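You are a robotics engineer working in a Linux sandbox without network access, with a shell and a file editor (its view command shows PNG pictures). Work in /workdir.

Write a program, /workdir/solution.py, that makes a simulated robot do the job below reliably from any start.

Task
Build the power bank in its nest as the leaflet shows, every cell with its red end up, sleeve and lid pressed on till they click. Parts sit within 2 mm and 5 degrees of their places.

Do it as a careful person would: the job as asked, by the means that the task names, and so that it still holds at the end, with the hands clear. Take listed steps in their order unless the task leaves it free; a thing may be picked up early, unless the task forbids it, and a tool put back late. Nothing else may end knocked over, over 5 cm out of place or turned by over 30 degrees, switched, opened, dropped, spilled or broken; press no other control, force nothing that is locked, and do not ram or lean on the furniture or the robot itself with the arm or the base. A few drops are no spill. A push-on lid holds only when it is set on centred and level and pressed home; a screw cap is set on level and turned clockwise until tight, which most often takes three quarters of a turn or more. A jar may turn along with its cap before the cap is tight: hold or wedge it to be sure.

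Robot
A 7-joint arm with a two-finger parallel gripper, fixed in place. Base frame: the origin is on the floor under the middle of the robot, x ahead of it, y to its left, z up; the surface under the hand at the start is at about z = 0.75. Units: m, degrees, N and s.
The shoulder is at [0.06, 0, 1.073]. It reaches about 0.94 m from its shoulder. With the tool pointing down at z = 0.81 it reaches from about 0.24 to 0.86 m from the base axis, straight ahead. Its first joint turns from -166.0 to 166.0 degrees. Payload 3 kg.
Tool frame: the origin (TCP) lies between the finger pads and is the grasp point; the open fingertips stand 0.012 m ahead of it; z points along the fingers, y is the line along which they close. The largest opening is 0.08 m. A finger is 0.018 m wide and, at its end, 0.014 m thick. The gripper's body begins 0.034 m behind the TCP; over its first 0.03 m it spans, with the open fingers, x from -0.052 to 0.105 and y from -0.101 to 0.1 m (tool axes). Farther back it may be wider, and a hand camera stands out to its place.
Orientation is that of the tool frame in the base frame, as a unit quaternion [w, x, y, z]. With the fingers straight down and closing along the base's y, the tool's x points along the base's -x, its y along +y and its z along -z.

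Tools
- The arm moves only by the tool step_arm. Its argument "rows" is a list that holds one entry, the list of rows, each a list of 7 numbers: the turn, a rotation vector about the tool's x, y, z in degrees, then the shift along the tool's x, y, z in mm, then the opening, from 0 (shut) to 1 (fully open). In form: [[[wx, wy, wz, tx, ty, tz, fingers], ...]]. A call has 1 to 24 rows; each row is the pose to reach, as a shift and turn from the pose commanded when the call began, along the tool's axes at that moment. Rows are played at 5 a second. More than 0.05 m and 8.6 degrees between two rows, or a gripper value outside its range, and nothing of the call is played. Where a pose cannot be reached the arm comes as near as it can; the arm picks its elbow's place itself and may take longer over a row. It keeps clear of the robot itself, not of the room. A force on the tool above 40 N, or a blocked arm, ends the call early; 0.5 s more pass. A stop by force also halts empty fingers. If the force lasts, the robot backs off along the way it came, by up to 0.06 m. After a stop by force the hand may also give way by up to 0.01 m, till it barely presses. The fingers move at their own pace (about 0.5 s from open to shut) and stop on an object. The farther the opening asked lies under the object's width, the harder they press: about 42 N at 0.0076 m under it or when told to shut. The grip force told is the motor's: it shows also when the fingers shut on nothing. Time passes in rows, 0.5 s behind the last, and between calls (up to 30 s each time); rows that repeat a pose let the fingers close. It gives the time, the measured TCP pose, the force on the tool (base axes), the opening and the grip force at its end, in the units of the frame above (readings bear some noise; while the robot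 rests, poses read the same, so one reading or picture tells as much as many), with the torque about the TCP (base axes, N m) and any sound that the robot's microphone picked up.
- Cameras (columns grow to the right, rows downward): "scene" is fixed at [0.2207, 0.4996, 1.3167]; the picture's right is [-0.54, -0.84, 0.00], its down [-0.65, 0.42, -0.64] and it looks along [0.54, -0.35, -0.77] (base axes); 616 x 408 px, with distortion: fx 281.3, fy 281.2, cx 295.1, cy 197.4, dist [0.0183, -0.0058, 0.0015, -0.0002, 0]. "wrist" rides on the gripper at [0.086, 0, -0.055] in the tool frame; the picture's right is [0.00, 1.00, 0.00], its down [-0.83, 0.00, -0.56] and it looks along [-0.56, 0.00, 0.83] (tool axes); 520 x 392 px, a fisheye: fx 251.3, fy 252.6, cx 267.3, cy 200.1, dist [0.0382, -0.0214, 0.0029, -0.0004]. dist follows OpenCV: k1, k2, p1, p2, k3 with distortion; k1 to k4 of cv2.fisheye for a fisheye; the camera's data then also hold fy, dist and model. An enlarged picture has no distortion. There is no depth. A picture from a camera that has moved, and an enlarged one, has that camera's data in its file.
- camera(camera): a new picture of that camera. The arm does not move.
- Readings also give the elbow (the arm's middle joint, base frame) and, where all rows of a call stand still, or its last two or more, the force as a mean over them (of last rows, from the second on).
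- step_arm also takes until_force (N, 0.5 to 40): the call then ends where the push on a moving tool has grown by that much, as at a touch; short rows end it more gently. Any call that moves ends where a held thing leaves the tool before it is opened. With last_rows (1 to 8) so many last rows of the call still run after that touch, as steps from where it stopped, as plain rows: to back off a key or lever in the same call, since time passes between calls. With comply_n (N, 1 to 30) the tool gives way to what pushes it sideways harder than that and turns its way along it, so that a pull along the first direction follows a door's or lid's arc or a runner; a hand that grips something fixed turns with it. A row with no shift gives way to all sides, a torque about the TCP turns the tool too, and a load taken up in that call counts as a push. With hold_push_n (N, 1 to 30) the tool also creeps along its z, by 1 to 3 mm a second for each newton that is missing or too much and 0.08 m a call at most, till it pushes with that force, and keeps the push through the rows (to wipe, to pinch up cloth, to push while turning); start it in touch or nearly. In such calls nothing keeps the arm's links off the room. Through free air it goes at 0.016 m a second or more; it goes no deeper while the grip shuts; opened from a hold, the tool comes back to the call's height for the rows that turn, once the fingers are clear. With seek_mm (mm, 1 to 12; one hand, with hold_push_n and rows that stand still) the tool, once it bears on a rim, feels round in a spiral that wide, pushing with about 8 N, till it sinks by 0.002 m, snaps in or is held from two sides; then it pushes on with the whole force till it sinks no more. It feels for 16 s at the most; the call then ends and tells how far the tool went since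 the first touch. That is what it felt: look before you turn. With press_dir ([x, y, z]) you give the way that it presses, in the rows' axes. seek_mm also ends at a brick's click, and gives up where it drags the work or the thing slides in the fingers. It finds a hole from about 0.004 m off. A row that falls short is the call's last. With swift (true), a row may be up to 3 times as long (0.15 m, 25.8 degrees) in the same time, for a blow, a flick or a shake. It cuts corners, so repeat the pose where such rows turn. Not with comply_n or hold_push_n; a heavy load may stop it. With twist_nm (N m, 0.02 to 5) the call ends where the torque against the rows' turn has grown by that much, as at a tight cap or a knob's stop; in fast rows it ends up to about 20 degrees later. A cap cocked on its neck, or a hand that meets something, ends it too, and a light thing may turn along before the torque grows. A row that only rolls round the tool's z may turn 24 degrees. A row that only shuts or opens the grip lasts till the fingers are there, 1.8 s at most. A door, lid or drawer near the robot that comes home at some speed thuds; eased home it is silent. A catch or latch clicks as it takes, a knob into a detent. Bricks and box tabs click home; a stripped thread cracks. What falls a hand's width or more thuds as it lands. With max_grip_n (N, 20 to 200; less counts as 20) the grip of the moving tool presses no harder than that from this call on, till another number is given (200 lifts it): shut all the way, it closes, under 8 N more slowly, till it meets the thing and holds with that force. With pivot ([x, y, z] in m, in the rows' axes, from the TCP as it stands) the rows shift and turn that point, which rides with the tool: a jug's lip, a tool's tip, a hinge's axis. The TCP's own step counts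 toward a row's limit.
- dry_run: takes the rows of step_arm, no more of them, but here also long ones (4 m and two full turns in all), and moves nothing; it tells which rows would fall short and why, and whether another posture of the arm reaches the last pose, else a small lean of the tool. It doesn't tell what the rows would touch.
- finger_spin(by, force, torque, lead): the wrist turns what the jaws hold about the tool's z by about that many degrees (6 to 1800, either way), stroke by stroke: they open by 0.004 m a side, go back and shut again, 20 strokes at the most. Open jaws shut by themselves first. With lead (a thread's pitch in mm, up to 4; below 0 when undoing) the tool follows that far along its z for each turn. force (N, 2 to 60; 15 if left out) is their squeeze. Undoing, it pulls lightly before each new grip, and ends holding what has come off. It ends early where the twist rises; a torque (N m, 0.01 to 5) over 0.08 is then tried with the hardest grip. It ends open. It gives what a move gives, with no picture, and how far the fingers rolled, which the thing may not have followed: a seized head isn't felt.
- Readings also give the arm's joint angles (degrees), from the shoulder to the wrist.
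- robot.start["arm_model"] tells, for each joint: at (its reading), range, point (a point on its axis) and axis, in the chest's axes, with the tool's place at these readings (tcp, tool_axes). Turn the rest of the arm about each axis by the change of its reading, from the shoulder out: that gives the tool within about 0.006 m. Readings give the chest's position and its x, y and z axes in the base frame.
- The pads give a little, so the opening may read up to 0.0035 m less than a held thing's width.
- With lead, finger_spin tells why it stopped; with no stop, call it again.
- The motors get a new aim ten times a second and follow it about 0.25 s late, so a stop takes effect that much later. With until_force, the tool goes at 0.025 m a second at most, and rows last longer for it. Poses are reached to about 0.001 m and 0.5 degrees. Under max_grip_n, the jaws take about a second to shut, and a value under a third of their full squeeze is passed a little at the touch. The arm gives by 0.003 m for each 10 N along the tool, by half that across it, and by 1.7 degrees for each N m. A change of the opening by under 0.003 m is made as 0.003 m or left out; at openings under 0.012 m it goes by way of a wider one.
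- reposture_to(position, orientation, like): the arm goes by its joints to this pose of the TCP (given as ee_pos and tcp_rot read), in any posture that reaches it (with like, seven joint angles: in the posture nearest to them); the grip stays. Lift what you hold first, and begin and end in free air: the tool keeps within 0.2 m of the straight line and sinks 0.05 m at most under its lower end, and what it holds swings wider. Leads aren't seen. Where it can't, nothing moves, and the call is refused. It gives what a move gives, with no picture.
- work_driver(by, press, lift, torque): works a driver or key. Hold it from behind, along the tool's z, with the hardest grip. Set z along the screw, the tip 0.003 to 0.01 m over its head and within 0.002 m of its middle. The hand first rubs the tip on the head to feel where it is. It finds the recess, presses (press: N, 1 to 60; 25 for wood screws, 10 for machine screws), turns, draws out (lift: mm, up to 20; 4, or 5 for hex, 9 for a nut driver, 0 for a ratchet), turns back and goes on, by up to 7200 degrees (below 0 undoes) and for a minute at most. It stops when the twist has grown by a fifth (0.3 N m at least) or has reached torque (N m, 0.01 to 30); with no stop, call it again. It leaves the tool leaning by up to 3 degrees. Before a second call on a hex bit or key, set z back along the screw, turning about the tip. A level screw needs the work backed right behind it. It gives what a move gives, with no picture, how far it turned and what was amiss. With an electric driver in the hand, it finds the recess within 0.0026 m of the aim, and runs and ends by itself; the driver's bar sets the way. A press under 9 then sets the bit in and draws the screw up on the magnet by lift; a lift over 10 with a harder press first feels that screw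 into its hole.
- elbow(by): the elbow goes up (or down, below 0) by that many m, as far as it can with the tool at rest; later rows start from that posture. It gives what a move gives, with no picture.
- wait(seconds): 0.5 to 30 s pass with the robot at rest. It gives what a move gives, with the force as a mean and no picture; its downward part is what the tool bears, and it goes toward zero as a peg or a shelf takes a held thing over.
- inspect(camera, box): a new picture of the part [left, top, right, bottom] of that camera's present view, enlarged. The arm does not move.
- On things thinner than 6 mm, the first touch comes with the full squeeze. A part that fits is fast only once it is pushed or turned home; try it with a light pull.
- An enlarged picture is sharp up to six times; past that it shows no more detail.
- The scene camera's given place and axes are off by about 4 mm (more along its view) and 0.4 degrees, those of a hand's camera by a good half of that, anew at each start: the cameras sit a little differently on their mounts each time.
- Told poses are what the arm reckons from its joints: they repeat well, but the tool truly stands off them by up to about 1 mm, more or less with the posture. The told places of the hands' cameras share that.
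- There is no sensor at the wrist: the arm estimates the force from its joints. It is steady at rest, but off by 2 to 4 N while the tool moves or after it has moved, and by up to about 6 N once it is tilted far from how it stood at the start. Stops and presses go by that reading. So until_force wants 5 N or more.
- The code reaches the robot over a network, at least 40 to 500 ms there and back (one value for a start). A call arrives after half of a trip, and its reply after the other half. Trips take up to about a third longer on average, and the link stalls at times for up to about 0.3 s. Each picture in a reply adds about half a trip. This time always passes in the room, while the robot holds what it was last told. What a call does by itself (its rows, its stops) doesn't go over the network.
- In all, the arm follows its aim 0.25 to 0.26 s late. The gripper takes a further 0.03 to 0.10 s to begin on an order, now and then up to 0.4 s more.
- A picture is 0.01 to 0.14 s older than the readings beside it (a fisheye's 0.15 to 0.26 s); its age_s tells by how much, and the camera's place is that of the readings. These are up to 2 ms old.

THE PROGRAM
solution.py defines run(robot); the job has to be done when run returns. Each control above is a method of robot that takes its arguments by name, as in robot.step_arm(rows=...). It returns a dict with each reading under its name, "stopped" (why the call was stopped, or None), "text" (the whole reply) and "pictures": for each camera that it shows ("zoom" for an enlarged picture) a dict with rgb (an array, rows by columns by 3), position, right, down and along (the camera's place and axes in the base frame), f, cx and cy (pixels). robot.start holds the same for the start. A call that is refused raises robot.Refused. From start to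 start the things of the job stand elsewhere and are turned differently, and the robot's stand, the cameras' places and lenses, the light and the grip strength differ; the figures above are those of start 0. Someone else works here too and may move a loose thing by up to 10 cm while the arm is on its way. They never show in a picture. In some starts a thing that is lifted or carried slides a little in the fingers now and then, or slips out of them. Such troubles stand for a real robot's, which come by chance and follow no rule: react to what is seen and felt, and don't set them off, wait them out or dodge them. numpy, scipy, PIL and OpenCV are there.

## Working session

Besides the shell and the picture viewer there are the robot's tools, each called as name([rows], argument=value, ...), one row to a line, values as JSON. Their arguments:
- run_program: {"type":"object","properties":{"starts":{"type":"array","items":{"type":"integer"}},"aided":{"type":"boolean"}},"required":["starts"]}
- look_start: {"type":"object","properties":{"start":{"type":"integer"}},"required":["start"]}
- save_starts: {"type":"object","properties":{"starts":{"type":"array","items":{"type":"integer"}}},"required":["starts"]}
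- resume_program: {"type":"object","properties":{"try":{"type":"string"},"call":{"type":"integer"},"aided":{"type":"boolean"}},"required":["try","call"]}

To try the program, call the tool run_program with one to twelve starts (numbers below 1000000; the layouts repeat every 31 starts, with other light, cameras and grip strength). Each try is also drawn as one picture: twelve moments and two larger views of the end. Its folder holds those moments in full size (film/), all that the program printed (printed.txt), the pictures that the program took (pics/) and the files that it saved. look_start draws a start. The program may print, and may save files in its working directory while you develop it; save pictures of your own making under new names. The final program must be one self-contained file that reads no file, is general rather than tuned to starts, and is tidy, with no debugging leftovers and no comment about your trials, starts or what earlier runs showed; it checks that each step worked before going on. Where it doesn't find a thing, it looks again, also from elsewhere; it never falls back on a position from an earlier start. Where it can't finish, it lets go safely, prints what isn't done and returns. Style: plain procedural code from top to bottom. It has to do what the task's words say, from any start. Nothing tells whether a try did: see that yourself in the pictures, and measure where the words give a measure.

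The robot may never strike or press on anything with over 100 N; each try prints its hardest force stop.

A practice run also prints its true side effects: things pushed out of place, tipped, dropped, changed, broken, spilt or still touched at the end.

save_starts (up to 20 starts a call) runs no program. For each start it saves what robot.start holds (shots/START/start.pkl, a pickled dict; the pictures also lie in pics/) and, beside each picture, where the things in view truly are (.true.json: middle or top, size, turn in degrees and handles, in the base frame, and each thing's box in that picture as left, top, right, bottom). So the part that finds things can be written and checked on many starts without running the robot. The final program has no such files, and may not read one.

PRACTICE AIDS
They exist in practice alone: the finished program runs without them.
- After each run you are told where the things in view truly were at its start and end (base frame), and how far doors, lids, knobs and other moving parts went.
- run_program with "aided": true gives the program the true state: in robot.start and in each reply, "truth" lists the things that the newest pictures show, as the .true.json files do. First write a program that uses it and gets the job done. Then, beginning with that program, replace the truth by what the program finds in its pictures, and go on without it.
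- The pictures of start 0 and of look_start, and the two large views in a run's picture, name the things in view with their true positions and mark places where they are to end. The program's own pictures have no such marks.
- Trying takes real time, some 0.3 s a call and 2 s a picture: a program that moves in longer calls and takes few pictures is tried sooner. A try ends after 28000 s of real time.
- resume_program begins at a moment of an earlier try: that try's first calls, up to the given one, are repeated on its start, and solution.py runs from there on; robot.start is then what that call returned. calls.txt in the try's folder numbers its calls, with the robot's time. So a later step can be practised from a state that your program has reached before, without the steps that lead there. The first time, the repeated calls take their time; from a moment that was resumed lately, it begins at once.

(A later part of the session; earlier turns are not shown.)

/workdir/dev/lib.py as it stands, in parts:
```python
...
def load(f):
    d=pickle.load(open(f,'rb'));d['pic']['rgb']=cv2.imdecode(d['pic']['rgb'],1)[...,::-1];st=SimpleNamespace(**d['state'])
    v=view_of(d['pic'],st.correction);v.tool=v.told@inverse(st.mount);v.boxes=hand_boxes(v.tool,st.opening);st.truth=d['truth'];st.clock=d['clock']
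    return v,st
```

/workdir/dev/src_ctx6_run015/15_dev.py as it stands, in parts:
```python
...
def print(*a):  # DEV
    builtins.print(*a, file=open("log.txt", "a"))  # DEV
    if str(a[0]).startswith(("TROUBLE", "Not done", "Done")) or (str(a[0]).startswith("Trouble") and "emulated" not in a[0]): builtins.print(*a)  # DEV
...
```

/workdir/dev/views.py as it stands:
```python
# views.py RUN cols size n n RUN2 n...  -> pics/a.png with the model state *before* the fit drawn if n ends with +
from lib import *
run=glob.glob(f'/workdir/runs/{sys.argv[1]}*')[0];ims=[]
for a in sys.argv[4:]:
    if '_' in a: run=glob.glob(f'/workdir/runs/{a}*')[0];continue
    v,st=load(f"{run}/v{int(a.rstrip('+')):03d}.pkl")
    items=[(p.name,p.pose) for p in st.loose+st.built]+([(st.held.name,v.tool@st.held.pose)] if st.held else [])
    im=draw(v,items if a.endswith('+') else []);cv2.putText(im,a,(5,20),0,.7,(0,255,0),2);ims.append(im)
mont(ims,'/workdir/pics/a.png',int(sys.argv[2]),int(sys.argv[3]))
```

View /workdir/pics/a.png

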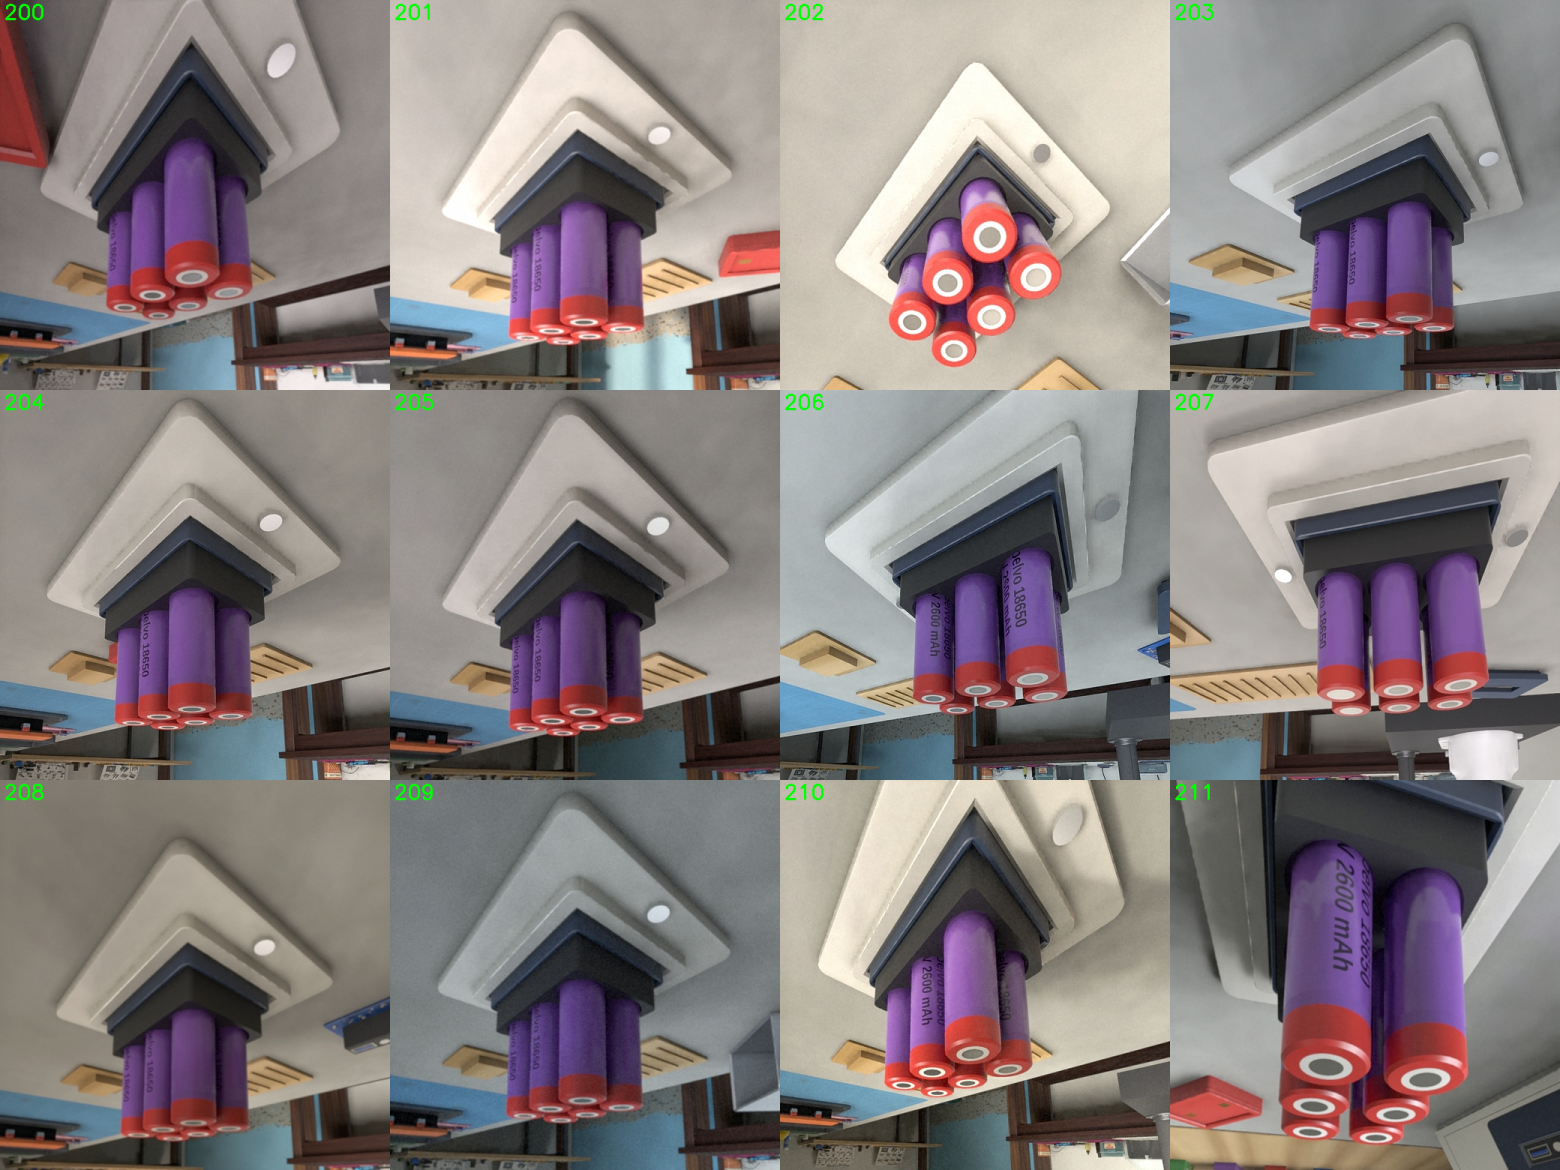

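View /workdir/runs/015_start200/film.png

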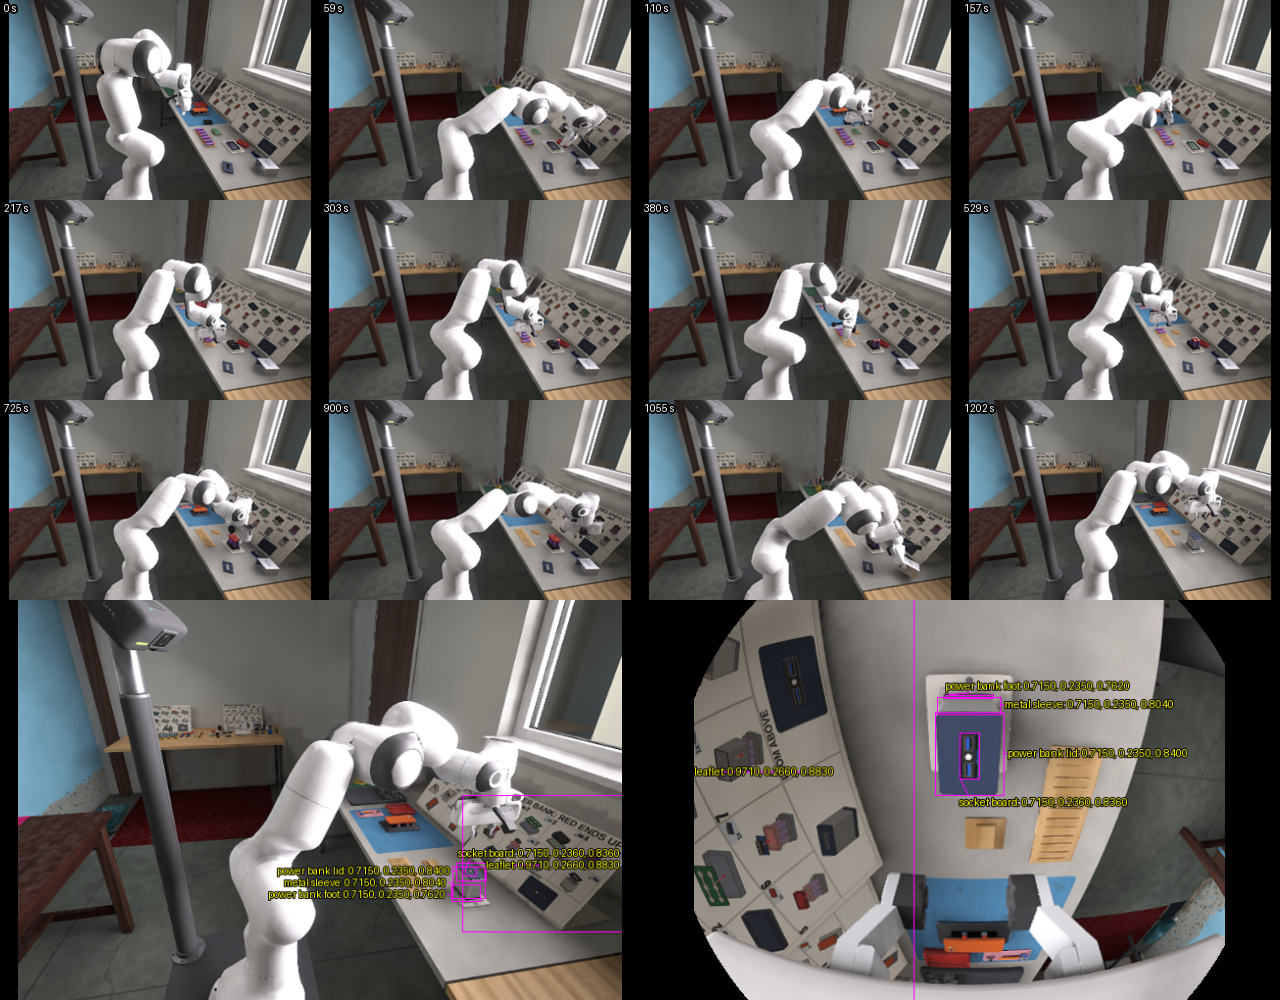

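```bash
cd /workdir; grep -n "" runs/015_start200/log.txt | sed -n '/===== board/,/===== sleeve/p' | grep -v guess | cut -c1-170 | head -90; grep -n "force" runs/015_start200/moves.txt | cut -c1-220 | head -20
```

```text
236:===== board 732.9
237:move board True 0.6 0.0 14 [0.    0.001 0.078]
238:  view 64 t=744.2
239:  fit board [0.8125, 0.148, 0.7512] d [ 0.5 -0.6  0.1] [0.  0.  0.1] s 0.98
240:   match 1.12
241:  fit board [0.8125, 0.148, 0.7512] d [ 0.5 -0.7  0.1] [0.  0.  0.2] s 0.98
242:   match 1.11
243:Trouble: the fingers met something on the way to the board.
244:===== trouble 750.1
245:  view 65 t=757.9
246:  view 66 t=761.8
247:  view 67 t=765.4
248:leads board [([0.811, 0.147, 0.752], np.float64(0.85)), ([0.813, 0.148, 0.752], 0.5), ([0.715, 0.236, 0.83], 0.4)]
249:  view 68 t=770.0
250:  view 69 t=775.0
251:  view 70 t=782.9
260:found board [0.812 0.148 0.752] [ 0.004 -0.006  1.   ]
261:errors 
262:===== board 782.9
263:move board True 8.6 0.0 14 [0.    0.001 0.078]
264:  view 71 t=791.2
265:  fit board [0.8126, 0.1478, 0.7513] d [ 0.2 -0.3  0. ] [ 0.   0.  -0.1] s 0.94
266:   match 1.09
267:  fit board [0.8126, 0.1477, 0.7513] d [ 0.2 -0.3  0. ] [ 0.   0.  -0.1] s 0.94
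268:   match 1.09
269:Trouble: the fingers met something on the way to the board.
270:===== trouble 797.6
271:  view 72 t=805.6
272:  view 73 t=809.6
273:  view 74 t=813.1
274:leads board [([0.811, 0.147, 0.752], np.float64(0.79)), ([0.813, 0.148, 0.752], 0.5), ([0.715, 0.236, 0.83], 0.4)]
275:  view 75 t=818.7
276:  view 76 t=824.4
277:  view 77 t=832.5
286:found board [0.812 0.148 0.752] [ 0.004 -0.001  1.   ]
287:errors 
288:===== board 832.5
289:move board False 3.2 1.1 14 [-0.06 -0.24  0.  ]
290:  view 78 t=847.5
291:  fit board [0.8126, 0.1476, 0.7515] d [ 0.1 -0.4  0.1] [ 0. -0.  0.] s 0.96
292:   match 1.27
293:  fit board [0.8126, 0.1476, 0.7515] d [ 0.1 -0.4  0.1] [ 0. -0.  0.] s 0.96
294:   match 1.27
295:Trouble: the fingers met something on the way to the board.
296:===== trouble 854.1
297:  view 79 t=865.2
298:  view 80 t=869.0
299:  view 81 t=872.5
300:leads board [([0.811, 0.148, 0.752], np.float64(0.85)), ([0.813, 0.148, 0.752], 0.5), ([0.715, 0.236, 0.83], 0.4)]
301:  view 82 t=877.3
302:  view 83 t=882.3
303:  view 84 t=890.1
312:found board [0.812 0.148 0.752] [-0.002 -0.004  1.   ]
313:errors 
314:===== board 890.1
315:move board False 3.4 1.1 14 [-0.06 -0.24  0.  ]
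316:  view 85 t=902.0
317:  fit board [0.8125, 0.1485, 0.7513] d [0.  0.4 0.1] [ 0.  0. -0.] s 0.97
318:   match 1.15
319:  fit board [0.8125, 0.1485, 0.7513] d [0.  0.4 0.1] [ 0.  0. -0.] s 0.97
320:   match 1.16
321:Trouble: the fingers met something on the way to the board.
322:===== trouble 908.5
323:  view 86 t=916.5
324:  view 87 t=920.4
325:  view 88 t=923.9
326:leads board [([0.811, 0.148, 0.752], np.float64(0.74)), ([0.813, 0.149, 0.752], 0.5), ([0.715, 0.236, 0.83], 0.4)]
327:  view 89 t=928.6
328:  view 90 t=933.6
329:  view 91 t=941.5
338:found board [0.812 0.148 0.752] [ 0.005 -0.003  1.   ]
339:errors 
340:===== board 941.5
341:move board False 11.2 1.1 14 [-0.06 -0.24  0.  ]
342:  view 92 t=956.7
343:  fit board [0.8127, 0.148, 0.7513] d [ 0.3 -0.1  0.1] [ 0. -0.  0.] s 0.96
344:   match 1.28
345:  fit board [0.8127, 0.148, 0.7513] d [ 0.3 -0.1  0.1] [ 0.  -0.   0.1] s 0.96
346:   match 1.28
347:  view 93 t=981.0
348:  fit held board [-0.0107, -0.0002, 0.0156] d [ 0.1  0.  -0.3] [-0.  -0.1  0. ] s 0.96
349:move board True 0.4 0.0 14 [0.    0.001 0.078]
350:  view 94 t=994.0
351:  fit board [0.6542, -0.0053, 0.7512] d [ 0.2 -0.3  0.1] [0. 0. 0.] s 1.00
352:   match 1.24
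353:  fit board [0.6543, -0.0053, 0.7512] d [ 0.2 -0.3  0.1] [0. 0. 0.] s 1.00
354:   match 1.24
355:  view 95 t=1015.0
356:  fit held board [-0.0001, -0.0, 0.0187] d [-0.1 -0.1 -0.5] [ 0. -0.  0.] s 0.94
357:  view 96 t=1018.0
12:68.0 move [0.7148, 0.2347, 0.7811] err [ 0.2 -0.2  9.9] F [-1.6, -0.2, 0.2] open 0.0381 q [ 19  48   1  90  -1  42 -70] stopped in row 14: the force on the tool changed by as much as was ask 
73:222.6 move [0.5583, 0.2748, 0.7705] err [ 0.  -0.5  3.5] F [-2.9, 1.2, 0.0] open 0.0643 q [ 23  34   5 121  -7  25 -56] stopped in row 7: the force on the tool changed by as much as was aske 
110:298.6 move [0.5587, 0.3095, 0.7703] err [ 0.1 -0.1  3.1] F [-1.0, 0.3, 0.9] open 0.0643 q [ 32  36   0 117   0  27 -58] stopped in row 9: the force on the tool changed by as much as was aske 
152:390.0 move [0.5585, 0.3087, 0.7698] err [-0.2  0.1  3.2] F [-0.9, 1.3, -0.4] open 0.0643 q [ 63  41 -30 115  37  33  97] stopped in row 9: the force on the tool changed by as much as was aske 
173:436.2 move [0.7291, 0.2307, 0.842] err [-0.2 -0.1  2.1] F [-0.8, -2.4, 0.2] open 0.0171 q [   7   63    3   55   34   88 -131] stopped in row 10: the force on the tool changed by as much as was ask 
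190:470.1 move [0.5594, 0.377, 0.77] err [0.5 0.1 3.5] F [-2.0, -0.2, 0.4] open 0.0643 q [ 35  40   2 108  -2  32 -52] stopped in row 9: the force on the tool changed by as much as was aske 
268:637.6 move [0.5595, 0.3773, 0.7703] err [0.6 0.4 3.5] F [-0.1, 0.4, -0.6] open 0.0643 q [ 67  46 -31 106  37  38 105] stopped in row 9: the force on the tool changed by as much as was aske 
323:748.8 move [0.8133, 0.1484, 0.7828] err [ 0.8  0.4 12.5] F [-1.6, 1.7, -0.5] open 0.0234 q [ 21  64 -15  63  17  55  96] stopped in row 7: the force on the tool changed by as much as was aske 
337:796.1 move [0.8133, 0.1478, 0.781] err [ 0.6  0.2 10.6] F [0.2, 0.9, -0.7] open 0.0226 q [ 20  64 -14  62  16  55  96] stopped in row 8: the force on the tool changed by as much as was aske 
351:852.7 move [0.8128, 0.1368, 0.7734] err [0.4 0.2 5.8] F [-1.7, -1.2, -0.2] open 0.0227 q [ 10  63   1  64  -1  53 -78] stopped in row 10: the force on the tool changed by as much as was ask 
365:907.2 move [0.8137, 0.159, 0.7748] err [ 0.9 -0.5  7.3] F [-1.1, 0.1, 1.8] open 0.0232 q [ 21  65 -14  61  16  55  97] stopped in row 10: the force on the tool changed by as much as was ask 
392:986.4 move [0.6649, -0.0056, 0.767] err [ 0.1 -0.4  3.4] F [0.5, 0.1, -1.2] open 0.0131 q [  -3   38    2  113   -3   29 -178] stopped in row 9: the force on the tool changed by as much as was aske 
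436:1072.5 move [0.7425, 0.0222, 0.8161] err [ 0.3 -0.1  3.6] F [-0.8, -1.9, 0.4] open 0.075 q [  -9   64    2   56   30   91 -138] stopped in row 9: the force on the tool changed by as much as was aske 
469:1137.4 move [0.7149, 0.2346, 0.8542] err [ 0.3 -0.3 11.1] F [1.1, -0.9, 0.5] open 0.0344 q [ 19  41   1  92  -1  47 -70] stopped in row 13: the force on the tool changed by as much as was ask 
500:1191.5 move [0.715, 0.2351, 0.8602] err [ 0.4  0.2 11.6] F [-0.9, -1.1, 1.7] open 0.0338 q [ 19  40   1  92  -1  48 -70] stopped in row 11: the force on the tool changed by as much as was ask 
```

```bash
cd /workdir; sed -n 316,326p runs/015_start200/moves.txt | cut -c1-330; sed -n 372,382p runs/015_start200/moves.txt | cut -c1-250; python - <<'E'
import json,glob
import numpy as np
for s in range(31):
    th=[]
    for f in glob.glob(f'shots/{s}/**/*.true.json',recursive=True):
        d=json.load(open(f)); th+= d if isinstance(d,list) else d.get('things',d)
    l=[t for t in th if t['name']=='leaflet']; p=[t for t in th if 'plate' in t['name']]
    if s==0: print(l[:1],p[:1])
    print(s,[(t['centre'],t.get('size'),t.get('yaw')) for t in l[:1]],[(t['centre'],t['yaw']) for t in p[:1]])
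E
```

```text
728.1 move [0.7191, 0.2357, 0.8521] err [-0.4 -0.1  0.1] F [-0.1, 0.8, -1.3] open 0.0746 q [  21   41   -2   91    1   47 -161]  
729.3 move [0.7193, 0.2355, 0.8817] err [-0.2 -0.3 -0.3] F [-2.2, -1.2, -0.8] open 0.0746 q [  21   39   -1   91    0   50 -161]  
731.8 swing [0.6552, 0.2352, 0.8967] err [-0.5  0.4 -0.3] F [-0.6, -0.2, 0.9] open 0.0746 q [  22   28    0  107    0   45 -158]  
735.8 move [0.6557, 0.2349, 0.8967] err [-0.   0.1 -0.3] F [-0.8, -0.3, 1.1] open 0.0234 q [  22   28    0  107    0   45 -159]  
743.1 swing [0.8117, 0.1489, 0.8252] err [-0.3  0.3 -0. ] F [-0.7, 0.4, -1.4] open 0.0234 q [ 21  59 -16  65  16  58  96]  
745.8 move [0.8128, 0.1477, 0.7984] err [ 0.3 -0.3  0.1] F [-2.0, 0.9, 0.1] open 0.0234 q [ 21  62 -16  63  17  56  96]  
746.8 move [0.8129, 0.1476, 0.7943] err [ 0.4 -0.4 -0. ] F [-0.9, 0.4, -0.6] open 0.0234 q [ 21  62 -16  63  17  56  96]  
748.8 move [0.8133, 0.1484, 0.7828] err [ 0.8  0.4 12.5] F [-1.6, 1.7, -0.5] open 0.0234 q [ 21  64 -15  63  17  55  96] stopped in row 7: the force on the tool changed by as much as was aske 
750.1 move [0.8123, 0.1481, 0.8126] err [-0.8 -0.2 -0.2] F [0.0, 0.1, -1.2] open 0.0234 q [ 21  60 -16  64  16  57  96]  
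753.1 move [0.8123, 0.1474, 0.9909] err [ 0.  -0.7 -0.2] F [-1.3, 0.9, -0.9] open 0.0234 q [ 21  48 -18  59  14  74  97]  
754.7 move [0.8124, 0.1473, 0.9916] err [ 0.1 -0.8  0.5] F [-1.8, 0.1, -0.6] open 0.0797 q [ 21  48 -18  59  14  74  97]  
927.5 swing [0.7835, 0.1305, 0.87] err [-0.  -0.3 -0.4] F [-0.7, -1.2, -1.0] open 0.08 q [ 10  47   0  78   0  55 -21]  
932.5 swing [0.8386, 0.1301, 0.8702] err [ 0.2  0.2 -0.2] F [-1.4, -0.9, -1.6] open 0.08 q [   8   61    4   52   -4   67 -135]  
940.4 swing [0.8104, 0.1805, 0.8704] err [-0.   0.2  0. ] F [-0.8, 0.2, 0.2] open 0.08 q [ 23  56 -15  62  14  63  96]  
950.5 move [0.8104, 0.1804, 0.8705] err [-0.   0.1  0.1] F [-0.7, 0.2, 0.1] open 0.0232 q [ 23  56 -15  62  14  63  96]  
955.6 swing [0.8128, 0.1371, 0.8225] err [0.3 0.2 0.2] F [-1.2, 0.3, -0.1] open 0.0232 q [ 10  58   1  65  -1  57 -78]  
958.3 move [0.8124, 0.1374, 0.795] err [-0.3  0.6 -0.4] F [-0.8, 0.6, 0.8] open 0.0232 q [ 10  61   1  64  -1  55 -78]  
959.3 move [0.8124, 0.1371, 0.7921] err [-0.3  0.2  0.7] F [-3.0, -0.9, -0.7] open 0.0232 q [ 10  61   1  64  -1  55 -78]  
962.0 move [0.8136, 0.1372, 0.7685] err [1.1 0.3 1.1] F [-0.1, -3.1, 1.5] open 0.0232 q [ 10  64   1  63  -1  53 -78]  
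963.0 move [0.8136, 0.1372, 0.7685] err [1.1 0.3 1.1] F [0.5, -3.0, 1.1] open 0.0232 q [ 10  64   1  63  -1  53 -78]  
964.0 move [0.8114, 0.1365, 0.7668] err [-0.3 -0.2  0.3] F [0.3, 1.1, 1.0] open 0.0232 q [ 10  64   1  62  -1  54 -78]  
965.0 move [0.8125, 0.1377, 0.7668] err [-0.1  0.6 -0.1] F [-1.2, 0.8, 0.0] open 0.0232 q [  9  64   1  62  -1  54 -78]  
[] [{'name': 'contact plate', 'centre': [0.64, 0.5, 0.762], 'size': [0.069, 0.047, 0.002], 'yaw': -90.0, 'tilt': 0, 'foot_top_z': [0.761, 0.763], 'box': [445, 210, 477, 230]}]
0 [] [([0.64, 0.5, 0.762], -90.0)]
1 [] [([0.69, 0.45, 0.762], -90.0)]
2 [] [([0.685, 0.351, 0.762], -90.0)]
3 [] [([0.636, 0.501, 0.762], -88.0)]
4 [] [([0.69, 0.35, 0.762], -90.0)]
5 [] [([0.74, 0.4, 0.762], -90.0)]
6 [] [([0.59, 0.5, 0.762], -90.0)]
7 [] [([0.099, 0.665, 0.762], -45.0)]
8 [] [([0.74, 0.35, 0.762], -90.0)]
9 [] [([0.64, 0.35, 0.762], -90.0)]
10 [] [([0.64, 0.5, 0.762], -90.0)]
11 [] [([0.69, 0.45, 0.762], -90.0)]
12 [] [([0.69, 0.45, 0.762], -90.0)]
13 [] [([0.64, 0.35, 0.762], -90.0)]
14 [] [([0.69, 0.4, 0.762], -90.0)]
15 [] [([0.69, 0.4, 0.762], -90.0)]
16 [] [([0.687, 0.401, 0.762], -89.0)]
17 [] [([0.59, 0.45, 0.762], -90.0)]
18 [] [([0.69, 0.4, 0.762], -90.0)]
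19 [] [([0.69, 0.4, 0.762], -90.0)]
20 [] [([0.64, 0.45, 0.762], -90.0)]
21 [] [([0.59, 0.35, 0.762], -90.0)]
22 [] [([0.64, 0.55, 0.762], -90.0)]
23 [] [([0.64, 0.5, 0.762], -90.0)]
24 [] [([0.69, 0.35, 0.762], -90.0)]
25 [] [([0.665, 0.24, 0.762], -45.0)]
26 [] [([0.59, 0.4, 0.762], -90.0)]
27 [] [([0.64, 0.35, 0.762], -90.0)]
28 [] [([0.69, 0.4, 0.762], -90.0)]
29 [] [([0.69, 0.4, 0.762], -90.0)]
30 [] [([0.69, 0.45, 0.762], -90.0)]
```

```bash
cd /workdir/dev; python views.py 015_start200 3 520 1 2 3 65 66 67; cat ../src/50_look.py ../src/55_find.py
```

```text
# ---------------------------------------------------------------- looking with the wrist camera

def camera_now(job):
    """The wrist camera as it stands now, without a picture."""
    return SimpleNamespace(**{**vars(job.lens), "pose": job.tool @ job.mount @ job.correction})


def look(job, points=None):
    """Takes a picture, enlarged round some points if they are given."""
    take_reading(job, job.robot.wait(seconds=0.5))
    check_hold(job)
    if points is None:
        reply = job.robot.camera(camera="wrist")
    else:
        pixels = project(camera_now(job), points)
        size = np.array(job.lens.image.shape[1::-1])
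        half = np.maximum((pixels.max(0) - pixels.min(0)) / 2 + 6, 45)
        middle = np.clip((pixels.max(0) + pixels.min(0)) / 2, 30, size - 30)
        box = np.r_[np.maximum(middle - half, 0), np.minimum(middle + half, size)]
        reply = job.robot.inspect(camera="wrist", box=[int(v) for v in box])
    picture = reply["pictures"]["wrist" if points is None else "zoom"]
    job.picture_truth = reply.get("truth")  # DEV
    view = view_of(picture, job.correction)
    job.mounts.append(vector_of(inverse(job.mount) @ inverse(job.tool) @ view.told))
    view.tool = view.told @ inverse(job.mount)
    view.boxes = hand_boxes(view.tool, job.opening)
    keep_view(job, picture, view)  # DEV
    return view


def corners_of(name, pose, margin=6 * MM):
    signs = np.array([[a, b, c] for a in (-1, 1) for b in (-1, 1) for c in (-1, 1)])
    return apply(pose, np.concatenate([middle + signs * (half + margin) for middle, half in BODIES[name]]))


def viewpoint(job, point, bearing, lean, away):
    """The tool's pose that has a point in the middle of the picture. The fingers lean toward the bearing."""
    tool = turn("z", bearing) @ turn("y", -lean) @ DOWN
    return shift(*(point - apply(tool @ job.mount, [0, 0, away]))) @ tool


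def go_if_able(job, target):
    """Takes the tool to a pose if there is room for the hand and the arm reaches it. Tells whether it did."""
    if not hand_fits(job, target, job.opening, obstacles(job), 12 * MM) or not len(postures(job, [target])[0]):
        return False
    travel(job, target)
    return True


def go_to_look(job, point, bearing, lean, away):
    return go_if_able(job, viewpoint(job, point, bearing, lean, away))


def solve_camera(job, views, spread, height, doubt):
    """Fits the nest in each picture, and then both its pose and how the camera sits on the hand.
    The bench's height is known to within the doubt."""
    sightings = []
    for view in views:
        view.pose = view.told @ job.correction
        pose, support = fit_part([view], "nest", job.nest, spread, loose=np.array([2, 2, 2, 2, 2, 1]))
        note("nest", pose, support, job.nest)  # DEV
        if support > 0.6:
            sightings.append((view, project(view, corners_of("nest", pose, 0)), support**2))
    if len(sightings) < 3:
        raise Trouble("the nest was not seen well enough")

    def misfit(x):
        nest = shift(*x[6:9]) @ job.nest @ turn("z", x[9])
        misses = [x[:3] / (6 * MM), x[3:6] / 0.012, [(nest[2, 3] - height) / doubt]]
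        for view, pixels, weight in sightings:
            view.pose = view.told @ step_of(x[:6])
            misses.append((project(view, corners_of("nest", nest, 0)) - pixels).ravel() * weight / np.sqrt(len(pixels)))
        return np.concatenate(misses)

    x = least_squares(misfit, np.zeros(10), x_scale="jac").x
    job.correction, job.nest = step_of(x[:6]), shift(*x[6:9]) @ job.nest @ turn("z", x[9])
    print("calib", x[:3] * 1e3, np.degrees(x[3:6]), job.nest[:3, 3], np.std(misfit(x)[7:]) * 8)  # DEV


def calibrate(job):
    """Looks at the nest from several sides and feels its height, to learn how the camera sits on the hand."""
    bearing = heading(job.nest[:3, 3] - job.shoulder)
    viewpoints = (0, 0, 0.24), (-65, 0, 0.17), (10, -25, 0.17), (90, 0, 0.17), (170, 0, 0.17), (110, 25, 0.18)
    views = [look(job, corners_of("nest", job.nest, 9 * MM)) for turned, lean, away in viewpoints
             if go_to_look(job, apply(job.nest, [0, 0, 10 * MM]), bearing + turned, lean, away)]
    solve_camera(job, views, [8, 8, 8, 0, 0, 3], job.nest[2, 3], 0.5 * MM)
    height = touch_rim(job, bearing)
    for spread in ([3, 3, 3, 0, 0, 1], [1.5, 1.5, 1.5, 0, 0, 0.5]):
        solve_camera(job, views, spread, height, 0.05 * MM)
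    job.mount = job.mount @ step_of(np.mean(job.mounts, 0))
    for part in job.loose:
        part.pose = raised(part.pose, job.nest[2, 3] - job.bench[2, 3])
    job.bench = job.nest @ turn("z", -90)


def touch_rim(job, bearing):
    """Sets the fingertips lightly on the foot's rim and gives the height of the bench."""
    over = min((job.nest @ turn("z", flip) @ shift(z=RIM + 12 * MM) @ DOWN for flip in (0, 180)),
               key=lambda pose: abs((heading(-pose[:3, 0]) - bearing - 45 + 180) % 360 - 180))
    job.fingers = 38 * MM
    travel(job, raised(over, 30 * MM), [over])
    move(job, raised(over, 7 * MM), 10 * MM)
    if not move(job, raised(over, -9 * MM), 0.8 * MM, guard=6):
        raise Trouble("the foot's rim was not felt")
    height = job.tool[2, 3] - 12 * MM - RIM
    move(job, raised(over, 40 * MM), 15 * MM)
    return height


# ---------------------------------------------------------------- finding things

ON_ITS_FACE = turn("z", 90) @ turn("x", 90)
ON_ITS_SIDE = ON_ITS_FACE @ turn("z", 90)
# The ways a part may rest: its attitude, the height of what it rests on, and the length, width
# and height of the face that it then shows from above, in mm.
RESTS = {"plate": [(np.eye(4), 11, 69, 47, 1.5), (np.eye(4), 0, 69, 47, 1.5)],
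         "spacer": [(np.eye(4), 0, 69, 47, 20)],
         "cell": [(ON_ITS_FACE, 3.8, 65, 18.4, 9.2), (ON_ITS_FACE, 0, 65, 18.4, 9.2)],
         "cap": [(np.eye(4), 0, 69, 47, 12)],
         "board": [(np.eye(4), 0, 56, 36, 1.2)],
         "sleeve": [(ON_ITS_FACE, 0, 72, 73, 53), (np.eye(4), 0, 75, 53, 72), (ON_ITS_SIDE, 0, 72, 51, 75)],
         "lid": [(np.eye(4), 0, 75, 53, 11)]}


def resting_pose(name, attitude):
    """The pose of a part that rests in this attitude on the origin."""
    points = apply(attitude, points_of(name))
    low, high = points.min(0), points.max(0)
    return shift(*-(low + high)[:2] / 2, -(low[2] if name != "cell" else -CELL_RADIUS)) @ attitude


def laid_flat(view, frame, xs, ys):
    """The picture's colours on a grid in the frame's plane, and where they show."""
    points = apply(frame, np.stack([*np.meshgrid(xs, ys), np.zeros((len(ys), len(xs)))], -1))
    pixels = project(view, points)
    blocked = hidden(points.reshape(-1, 3), view.pose[:3, 3], view.boxes, 3 * MM).reshape(len(ys), len(xs))
    return colours_at(view, pixels), in_picture(view, pixels) & ~blocked


def tint(name, colours, white):
    """How much colours look like those of a part, from 0 to 1; glare makes them pale."""
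    red, green, blue = np.moveaxis(np.log((colours + 8) / (white + 8)), -1, 0)
    dark = -(red + green + blue) / 3
    if name == "plate":
        likeness = np.minimum(green - red, green - blue + 0.08) / 0.12
    elif name == "cap":
        likeness = np.minimum(red - green + np.minimum(blue - green, 0), red - blue) / 0.22
    elif name == "cell":
        likeness = np.minimum(red - green + 0.05, blue - green) / 0.2
    elif name == "spacer":
        likeness = np.minimum((dark - 0.2) / 0.5, 2 - np.abs(blue - red) / 0.2)
    elif name == "sleeve":
        likeness = np.minimum(2 - (np.abs(red - green) + np.abs(blue - green)) / 0.12, (1.4 - dark) / 0.5)
    else:
        likeness = np.minimum(np.minimum(blue - green, blue - red) / 0.1, (dark + 0.1) / 0.2)
    return np.clip(likeness, 0, 1).astype(np.float32)


def stencil(rectangles, angle, grid):
    """A filter that averages over some rectangles (x, y, length, width), turned by an angle."""
    reach = int(max(np.hypot(abs(x) + length / 2, abs(y) + width / 2) for x, y, length, width in rectangles) / grid) + 2
    line = np.arange(-reach, reach + 1) * grid
    spots = np.stack(np.meshgrid(line, line), -1) @ turn("z", angle)[:2, :2]
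    cover = sum(np.prod(np.clip((np.array([length, width]) / 2 - np.abs(spots - [x, y])) / grid + 0.5, 0, 1), -1)
                for x, y, length, width in rectangles)
    return (cover / cover.sum()).astype(np.float32)


def averaged(image, rectangles, angle, grid):
    return cv2.filter2D(image, -1, stencil(rectangles, angle, grid), borderType=cv2.BORDER_CONSTANT)


def bench_in(job, views):
    """Where the row of cells puts the bench frame, and how clearly the row shows."""
    grid, level = 4 * MM, job.bench[2, 3]
    xs, ys = np.arange(-0.6, 1.1, grid), np.arange(-1.0, 1.0, grid)
    purple, seen = 0, 1e-3
    for view in views:
        colours, shown = laid_flat(view, shift(z=level + 15 * MM), xs, ys)
        white = np.median(view.image[view.image.min(2) >= np.percentile(view.image.min(2), 70)], 0)
        purple, seen = purple + shown * tint("cell", colours, white), seen + shown.astype(np.float32)
    middle = np.mean(RACK_SLOTS, 0)
    cells = [(0, y - middle[1], 45 * MM, 14 * MM) for _, y in RACK_SLOTS]
    gaps = [(0, RACK_PITCH * i, 45 * MM, 8 * MM) for i in range(-3, 4)]
    best = (0.0, job.bench)
    for angle in range(0, 180, 3):
        score = averaged(purple / seen, cells, angle, grid) - averaged(purple / seen, gaps, angle, grid)
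        row, column = np.unravel_index(score.argmax(), score.shape)
        if score[row, column] > best[0]:
            rack = shift(xs[column], ys[row], level) @ turn("z", angle)
            facing = 0 if rack[:3, 0] @ (rack[:3, 3] - job.shoulder) > 0 else 180
            best = score[row, column], rack @ turn("z", facing) @ shift(*-middle)
    return best


def rectangles_in(job, views, name, face, area, count):
    """The likeliest places on the bench of a level face (length, width, height) with a part's colour."""
    grid, (length, width, height) = 2 * MM, face
    xs, ys = (np.arange(low - 0.05, high + 0.05, grid) for low, high in area)
    slopes, colour, seen = [], 0, 1e-3
    for view in views:
        colours, shown = laid_flat(view, job.bench @ shift(z=height), xs, ys)
        soft = cv2.GaussianBlur(np.sqrt(colours + 8), (0, 0), 0.8)
        gx, gy = (cv2.Sobel(soft, -1, *order, scale=1 / 8) for order in ((1, 0), (0, 1)))
        slopes.append([np.sum(a * b, -1) * shown for a, b in ((gx, gx), (gx, gy), (gy, gy))])
        colour, seen = np.maximum(colour, shown * tint(name, colours, view.white)), seen + shown.astype(np.float32)

    def edges_across(angle):
        c, s = np.cos(np.radians(angle)), np.sin(np.radians(angle))
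        total = 0
        for xx, xy, yy in slopes:
            across = c * c * xx + 2 * c * s * xy + s * s * yy
            strength = np.sqrt(np.maximum(0, 3 * across - 2 * (xx + yy)))
            total = total + strength / (strength + 0.25)
        return (total / np.maximum(seen, 1)).astype(np.float32)

    angles, scores = np.arange(0, 180, 6), []
    edges = [edges_across(angle) for angle in angles]
    for i, angle in enumerate(angles):
        ends = averaged(edges[i], [(side * length / 2, 0, 3 * MM, 0.9 * width) for side in (-1, 1)], angle, grid)
        sides = averaged(edges[i - 15], [(0, side * width / 2, 0.9 * length, 3 * MM) for side in (-1, 1)], angle, grid)
        inside = averaged(colour, [(0, 0, length - 6 * MM, width - 6 * MM)], angle, grid)
        scores.append(np.sqrt(np.maximum(ends * sides, 0)) * (0.3 + inside))
    score, which = np.max(scores, 0)[25:-25, 25:-25], np.argmax(scores, 0)[25:-25, 25:-25]
    x, y = np.meshgrid(xs[25:-25], ys[25:-25])
    if name != "nest":
        score[(np.abs(x) < 0.04) & (np.abs(y) < 0.05)] = 0
    found = []
    while len(found) < count and score.max() > 0.08:
        at = np.unravel_index(score.argmax(), score.shape)
        found.append(job.bench @ shift(x[at], y[at]) @ turn("z", angles[which[at]]))
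        score[np.hypot(x - x[at], y - y[at]) < 0.4 * width + 5 * MM] = 0
    return found


def colour_matches(views, name, pose):
    """For each picture that shows a part, how much of the part has its colour just inside its outline."""
    if name == "nest":
        return [1.0]
    middle, half = BODIES[name][0]
    points = box_points(np.zeros(3), half, 8 * MM)
    points = apply(pose, middle + 0.86 * points[np.sum(np.abs(points) > half - 1e-9, 1) > 1])
    matches = []
    for view in views:
        pixels = project(view, points)
        shown = in_picture(view, pixels) & ~hidden(points, view.pose[:3, 3], view.boxes)
        if shown.mean() > 0.25:
            matches.append(tint(name, colours_at(view, pixels)[shown], view.white).mean())
    return matches or [0.0]


def weighed(views, name, pose, spread):
    """Fits a part in each picture by itself. Gives the part with the mean of the better fits and a score."""
    fits = [fit_part([view], name, pose, spread) for view in views
            if in_picture(view, project(view, pose[:3, 3])) and not hidden(pose[None, :3, 3], view.pose[:3, 3], view.boxes)[0]]
    fits = sorted(fits, key=lambda fit: -fit[1])[:2] or [(pose, 0.0)]
    good = [vector_of(inverse(pose) @ fitted) for fitted, support in fits if support >= fits[0][1] - 0.1]
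    part = part_of(name, pose @ step_of(np.mean(good, 0)))
    part.score = np.mean([support for _, support in fits]) * min(1, 0.45 + max(colour_matches(views, name, part.pose)))
    return part


def floor_under(job, name, place):
    """The height of what a part would rest on at a place: the cells' rack, the plate's rest or the bench."""
    spot = apply(inverse(job.bench), place[:3, 3])[:2]
    if name == "cell" and np.all(np.abs(spot - np.mean(RACK_SLOTS, 0)) < [0.04, 0.1]):
        return RACK_HEIGHT
    return REST_HEIGHT if name == "plate" and np.linalg.norm(spot - PLATE_REST) < 0.03 else 0


def candidates_in(job, views, name, count):
    """Places where pictures of the bench seem to show a part lying level, each with a score."""
    candidates = []
    for attitude, base, length, width, height in RESTS[name]:
        face = np.array([length, width, base + height]) * MM
        for place in rectangles_in(job, views, name, face, ((-0.22, 0.19), (-0.39, 0.44)), count + 2):
            for way in (0, 90) if abs(length - width) < 5 else (0,):
                pose = place @ turn("z", way) @ shift(z=base * MM) @ resting_pose(name, attitude)
                if abs(floor_under(job, name, place) - base * MM) < MM:
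                    candidates.append(weighed(views, name, pose, [3.5, 3.5, 0, 0, 0, 4]))
    return candidates


def place_is_taken(job, part):
    core = (apply(part.pose, points_of(part.name)) - middle_of(part)) * 0.6 + middle_of(part)
    twins = [box for other in job.built if other.name == part.name for box in boxes_of(other.name, other.pose)]
    return gap_to(core, loose_boxes(job) + twins).min() < 0


def missing(job):
    """The names of the parts that are still to be built in and whose places aren't known."""
    names = STEPS[len(job.built):]
    for part in job.loose:
        names.remove(part.name)
    return names


def survey(job, views):
    """Finds the parts that lie about on the bench."""
    job.loose = []
    candidates = [part for name in set(STEPS) for part in candidates_in(job, views, name, STEPS.count(name))]
    for part in sorted(candidates, key=lambda part: -part.score):
        if part.name in missing(job) and part.score > 0.45 and not place_is_taken(job, part):
            if part.name == "cell":
                part.pose = red_end_up(views, part.pose)
            job.loose.append(part)
    print("survey", [(p.name, round(p.score, 2)) for p in job.loose]); compare(job)  # DEV


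def with_white(job, view):
    """Notes the colour of the bare bench in a view."""
    colours, shown = laid_flat(view, job.bench, np.arange(-0.2, 0.18, 0.01), np.arange(-0.25, 0.25, 0.01))
    view.white = np.median(colours[shown], 0) if shown.any() else np.full(3, 180, np.float32)
    return view


def overview(job, attempt):
    """Pictures of the whole bench from three sides; from a little elsewhere at each attempt."""
    set_fingers(job, FULL_OPENING)
    stack = [(job.nest @ shift(z=part.pose[2, 3] - job.nest[2, 3] + 10 * MM), np.array([36, 25, 45]) * MM)
             for part in job.built[-1:]]
    views, swerve = [], (0, 25, -25)[attempt % 3]
    for y, bearing, away in ((-0.1, -75, 0.36), (0.02, 15, 0.4), (0.15, 85, 0.36)):
        point = apply(job.bench, [-0.02, y, 0])
        if go_to_look(job, point, heading(job.bench[:3, 0]) + bearing + swerve, -10, away):
            views.append(with_white(job, seen_past(look(job), stack)))
    if not views:
        raise Trouble("the arm can't get to where it would see the bench")
    return views


def look_round(job):
    """Gives pictures of the surroundings, more of them each time."""
    pictures = job.robot.start["pictures"]
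    fixed, first = view_of(pictures["scene"]), view_of(pictures["wrist"])
    first.boxes = hand_boxes(first.told @ inverse(job.mount), FULL_OPENING)
    yield [fixed, first]
    yield [first]
    yield [fixed]
    for bearing in (0, 50, -50, 100):
        goal = shift(*job.shoulder[:2], job.bench[2, 3] + 0.33) @ turn("z", bearing) @ shift(0.5) @ DOWN
        for joints in postures(job, [goal])[0][:1]:
            swing(job, goal, joints)
            yield [look(job)]


def find_nest(job):
    """Finds the bench by its row of cells and then the nest on it. Gives pictures of the bench."""
    for attempt, views in enumerate(look_round(job)):
        clearness, bench = bench_in(job, views)
        print("bench", round(clearness, 2), bench[:2, 3], round(heading(bench[:3, 0])))  # DEV
        if clearness < 0.3:
            continue
        job.bench, job.nest = bench, bench @ turn("z", 90)
        views = overview(job, attempt)
        places = rectangles_in(job, views, "nest", np.array([75, 53, 17]) * MM, ((-0.05, 0.05), (-0.05, 0.05)), 3)
        nests = [weighed(views, "nest", place, [4, 4, 1, 0, 0, 4]) for place in places]
        nest = max(nests, key=lambda nest: nest.score - distance(nest.pose, bench) / 0.2, default=None)
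        if nest and nest.score > 0.3:
            flip = 0 if nest.pose[:3, 0] @ job.nest[:3, 0] > 0 else 180
            job.nest = shift(*nest.pose[:2, 3], bench[2, 3]) @ turn("z", heading(nest.pose[:3, 0]) + flip)
            job.bench = job.nest @ turn("z", -90)
            note("nest", job.nest, nest.score)  # DEV
            return views
    raise Trouble("the nest was not found")
```

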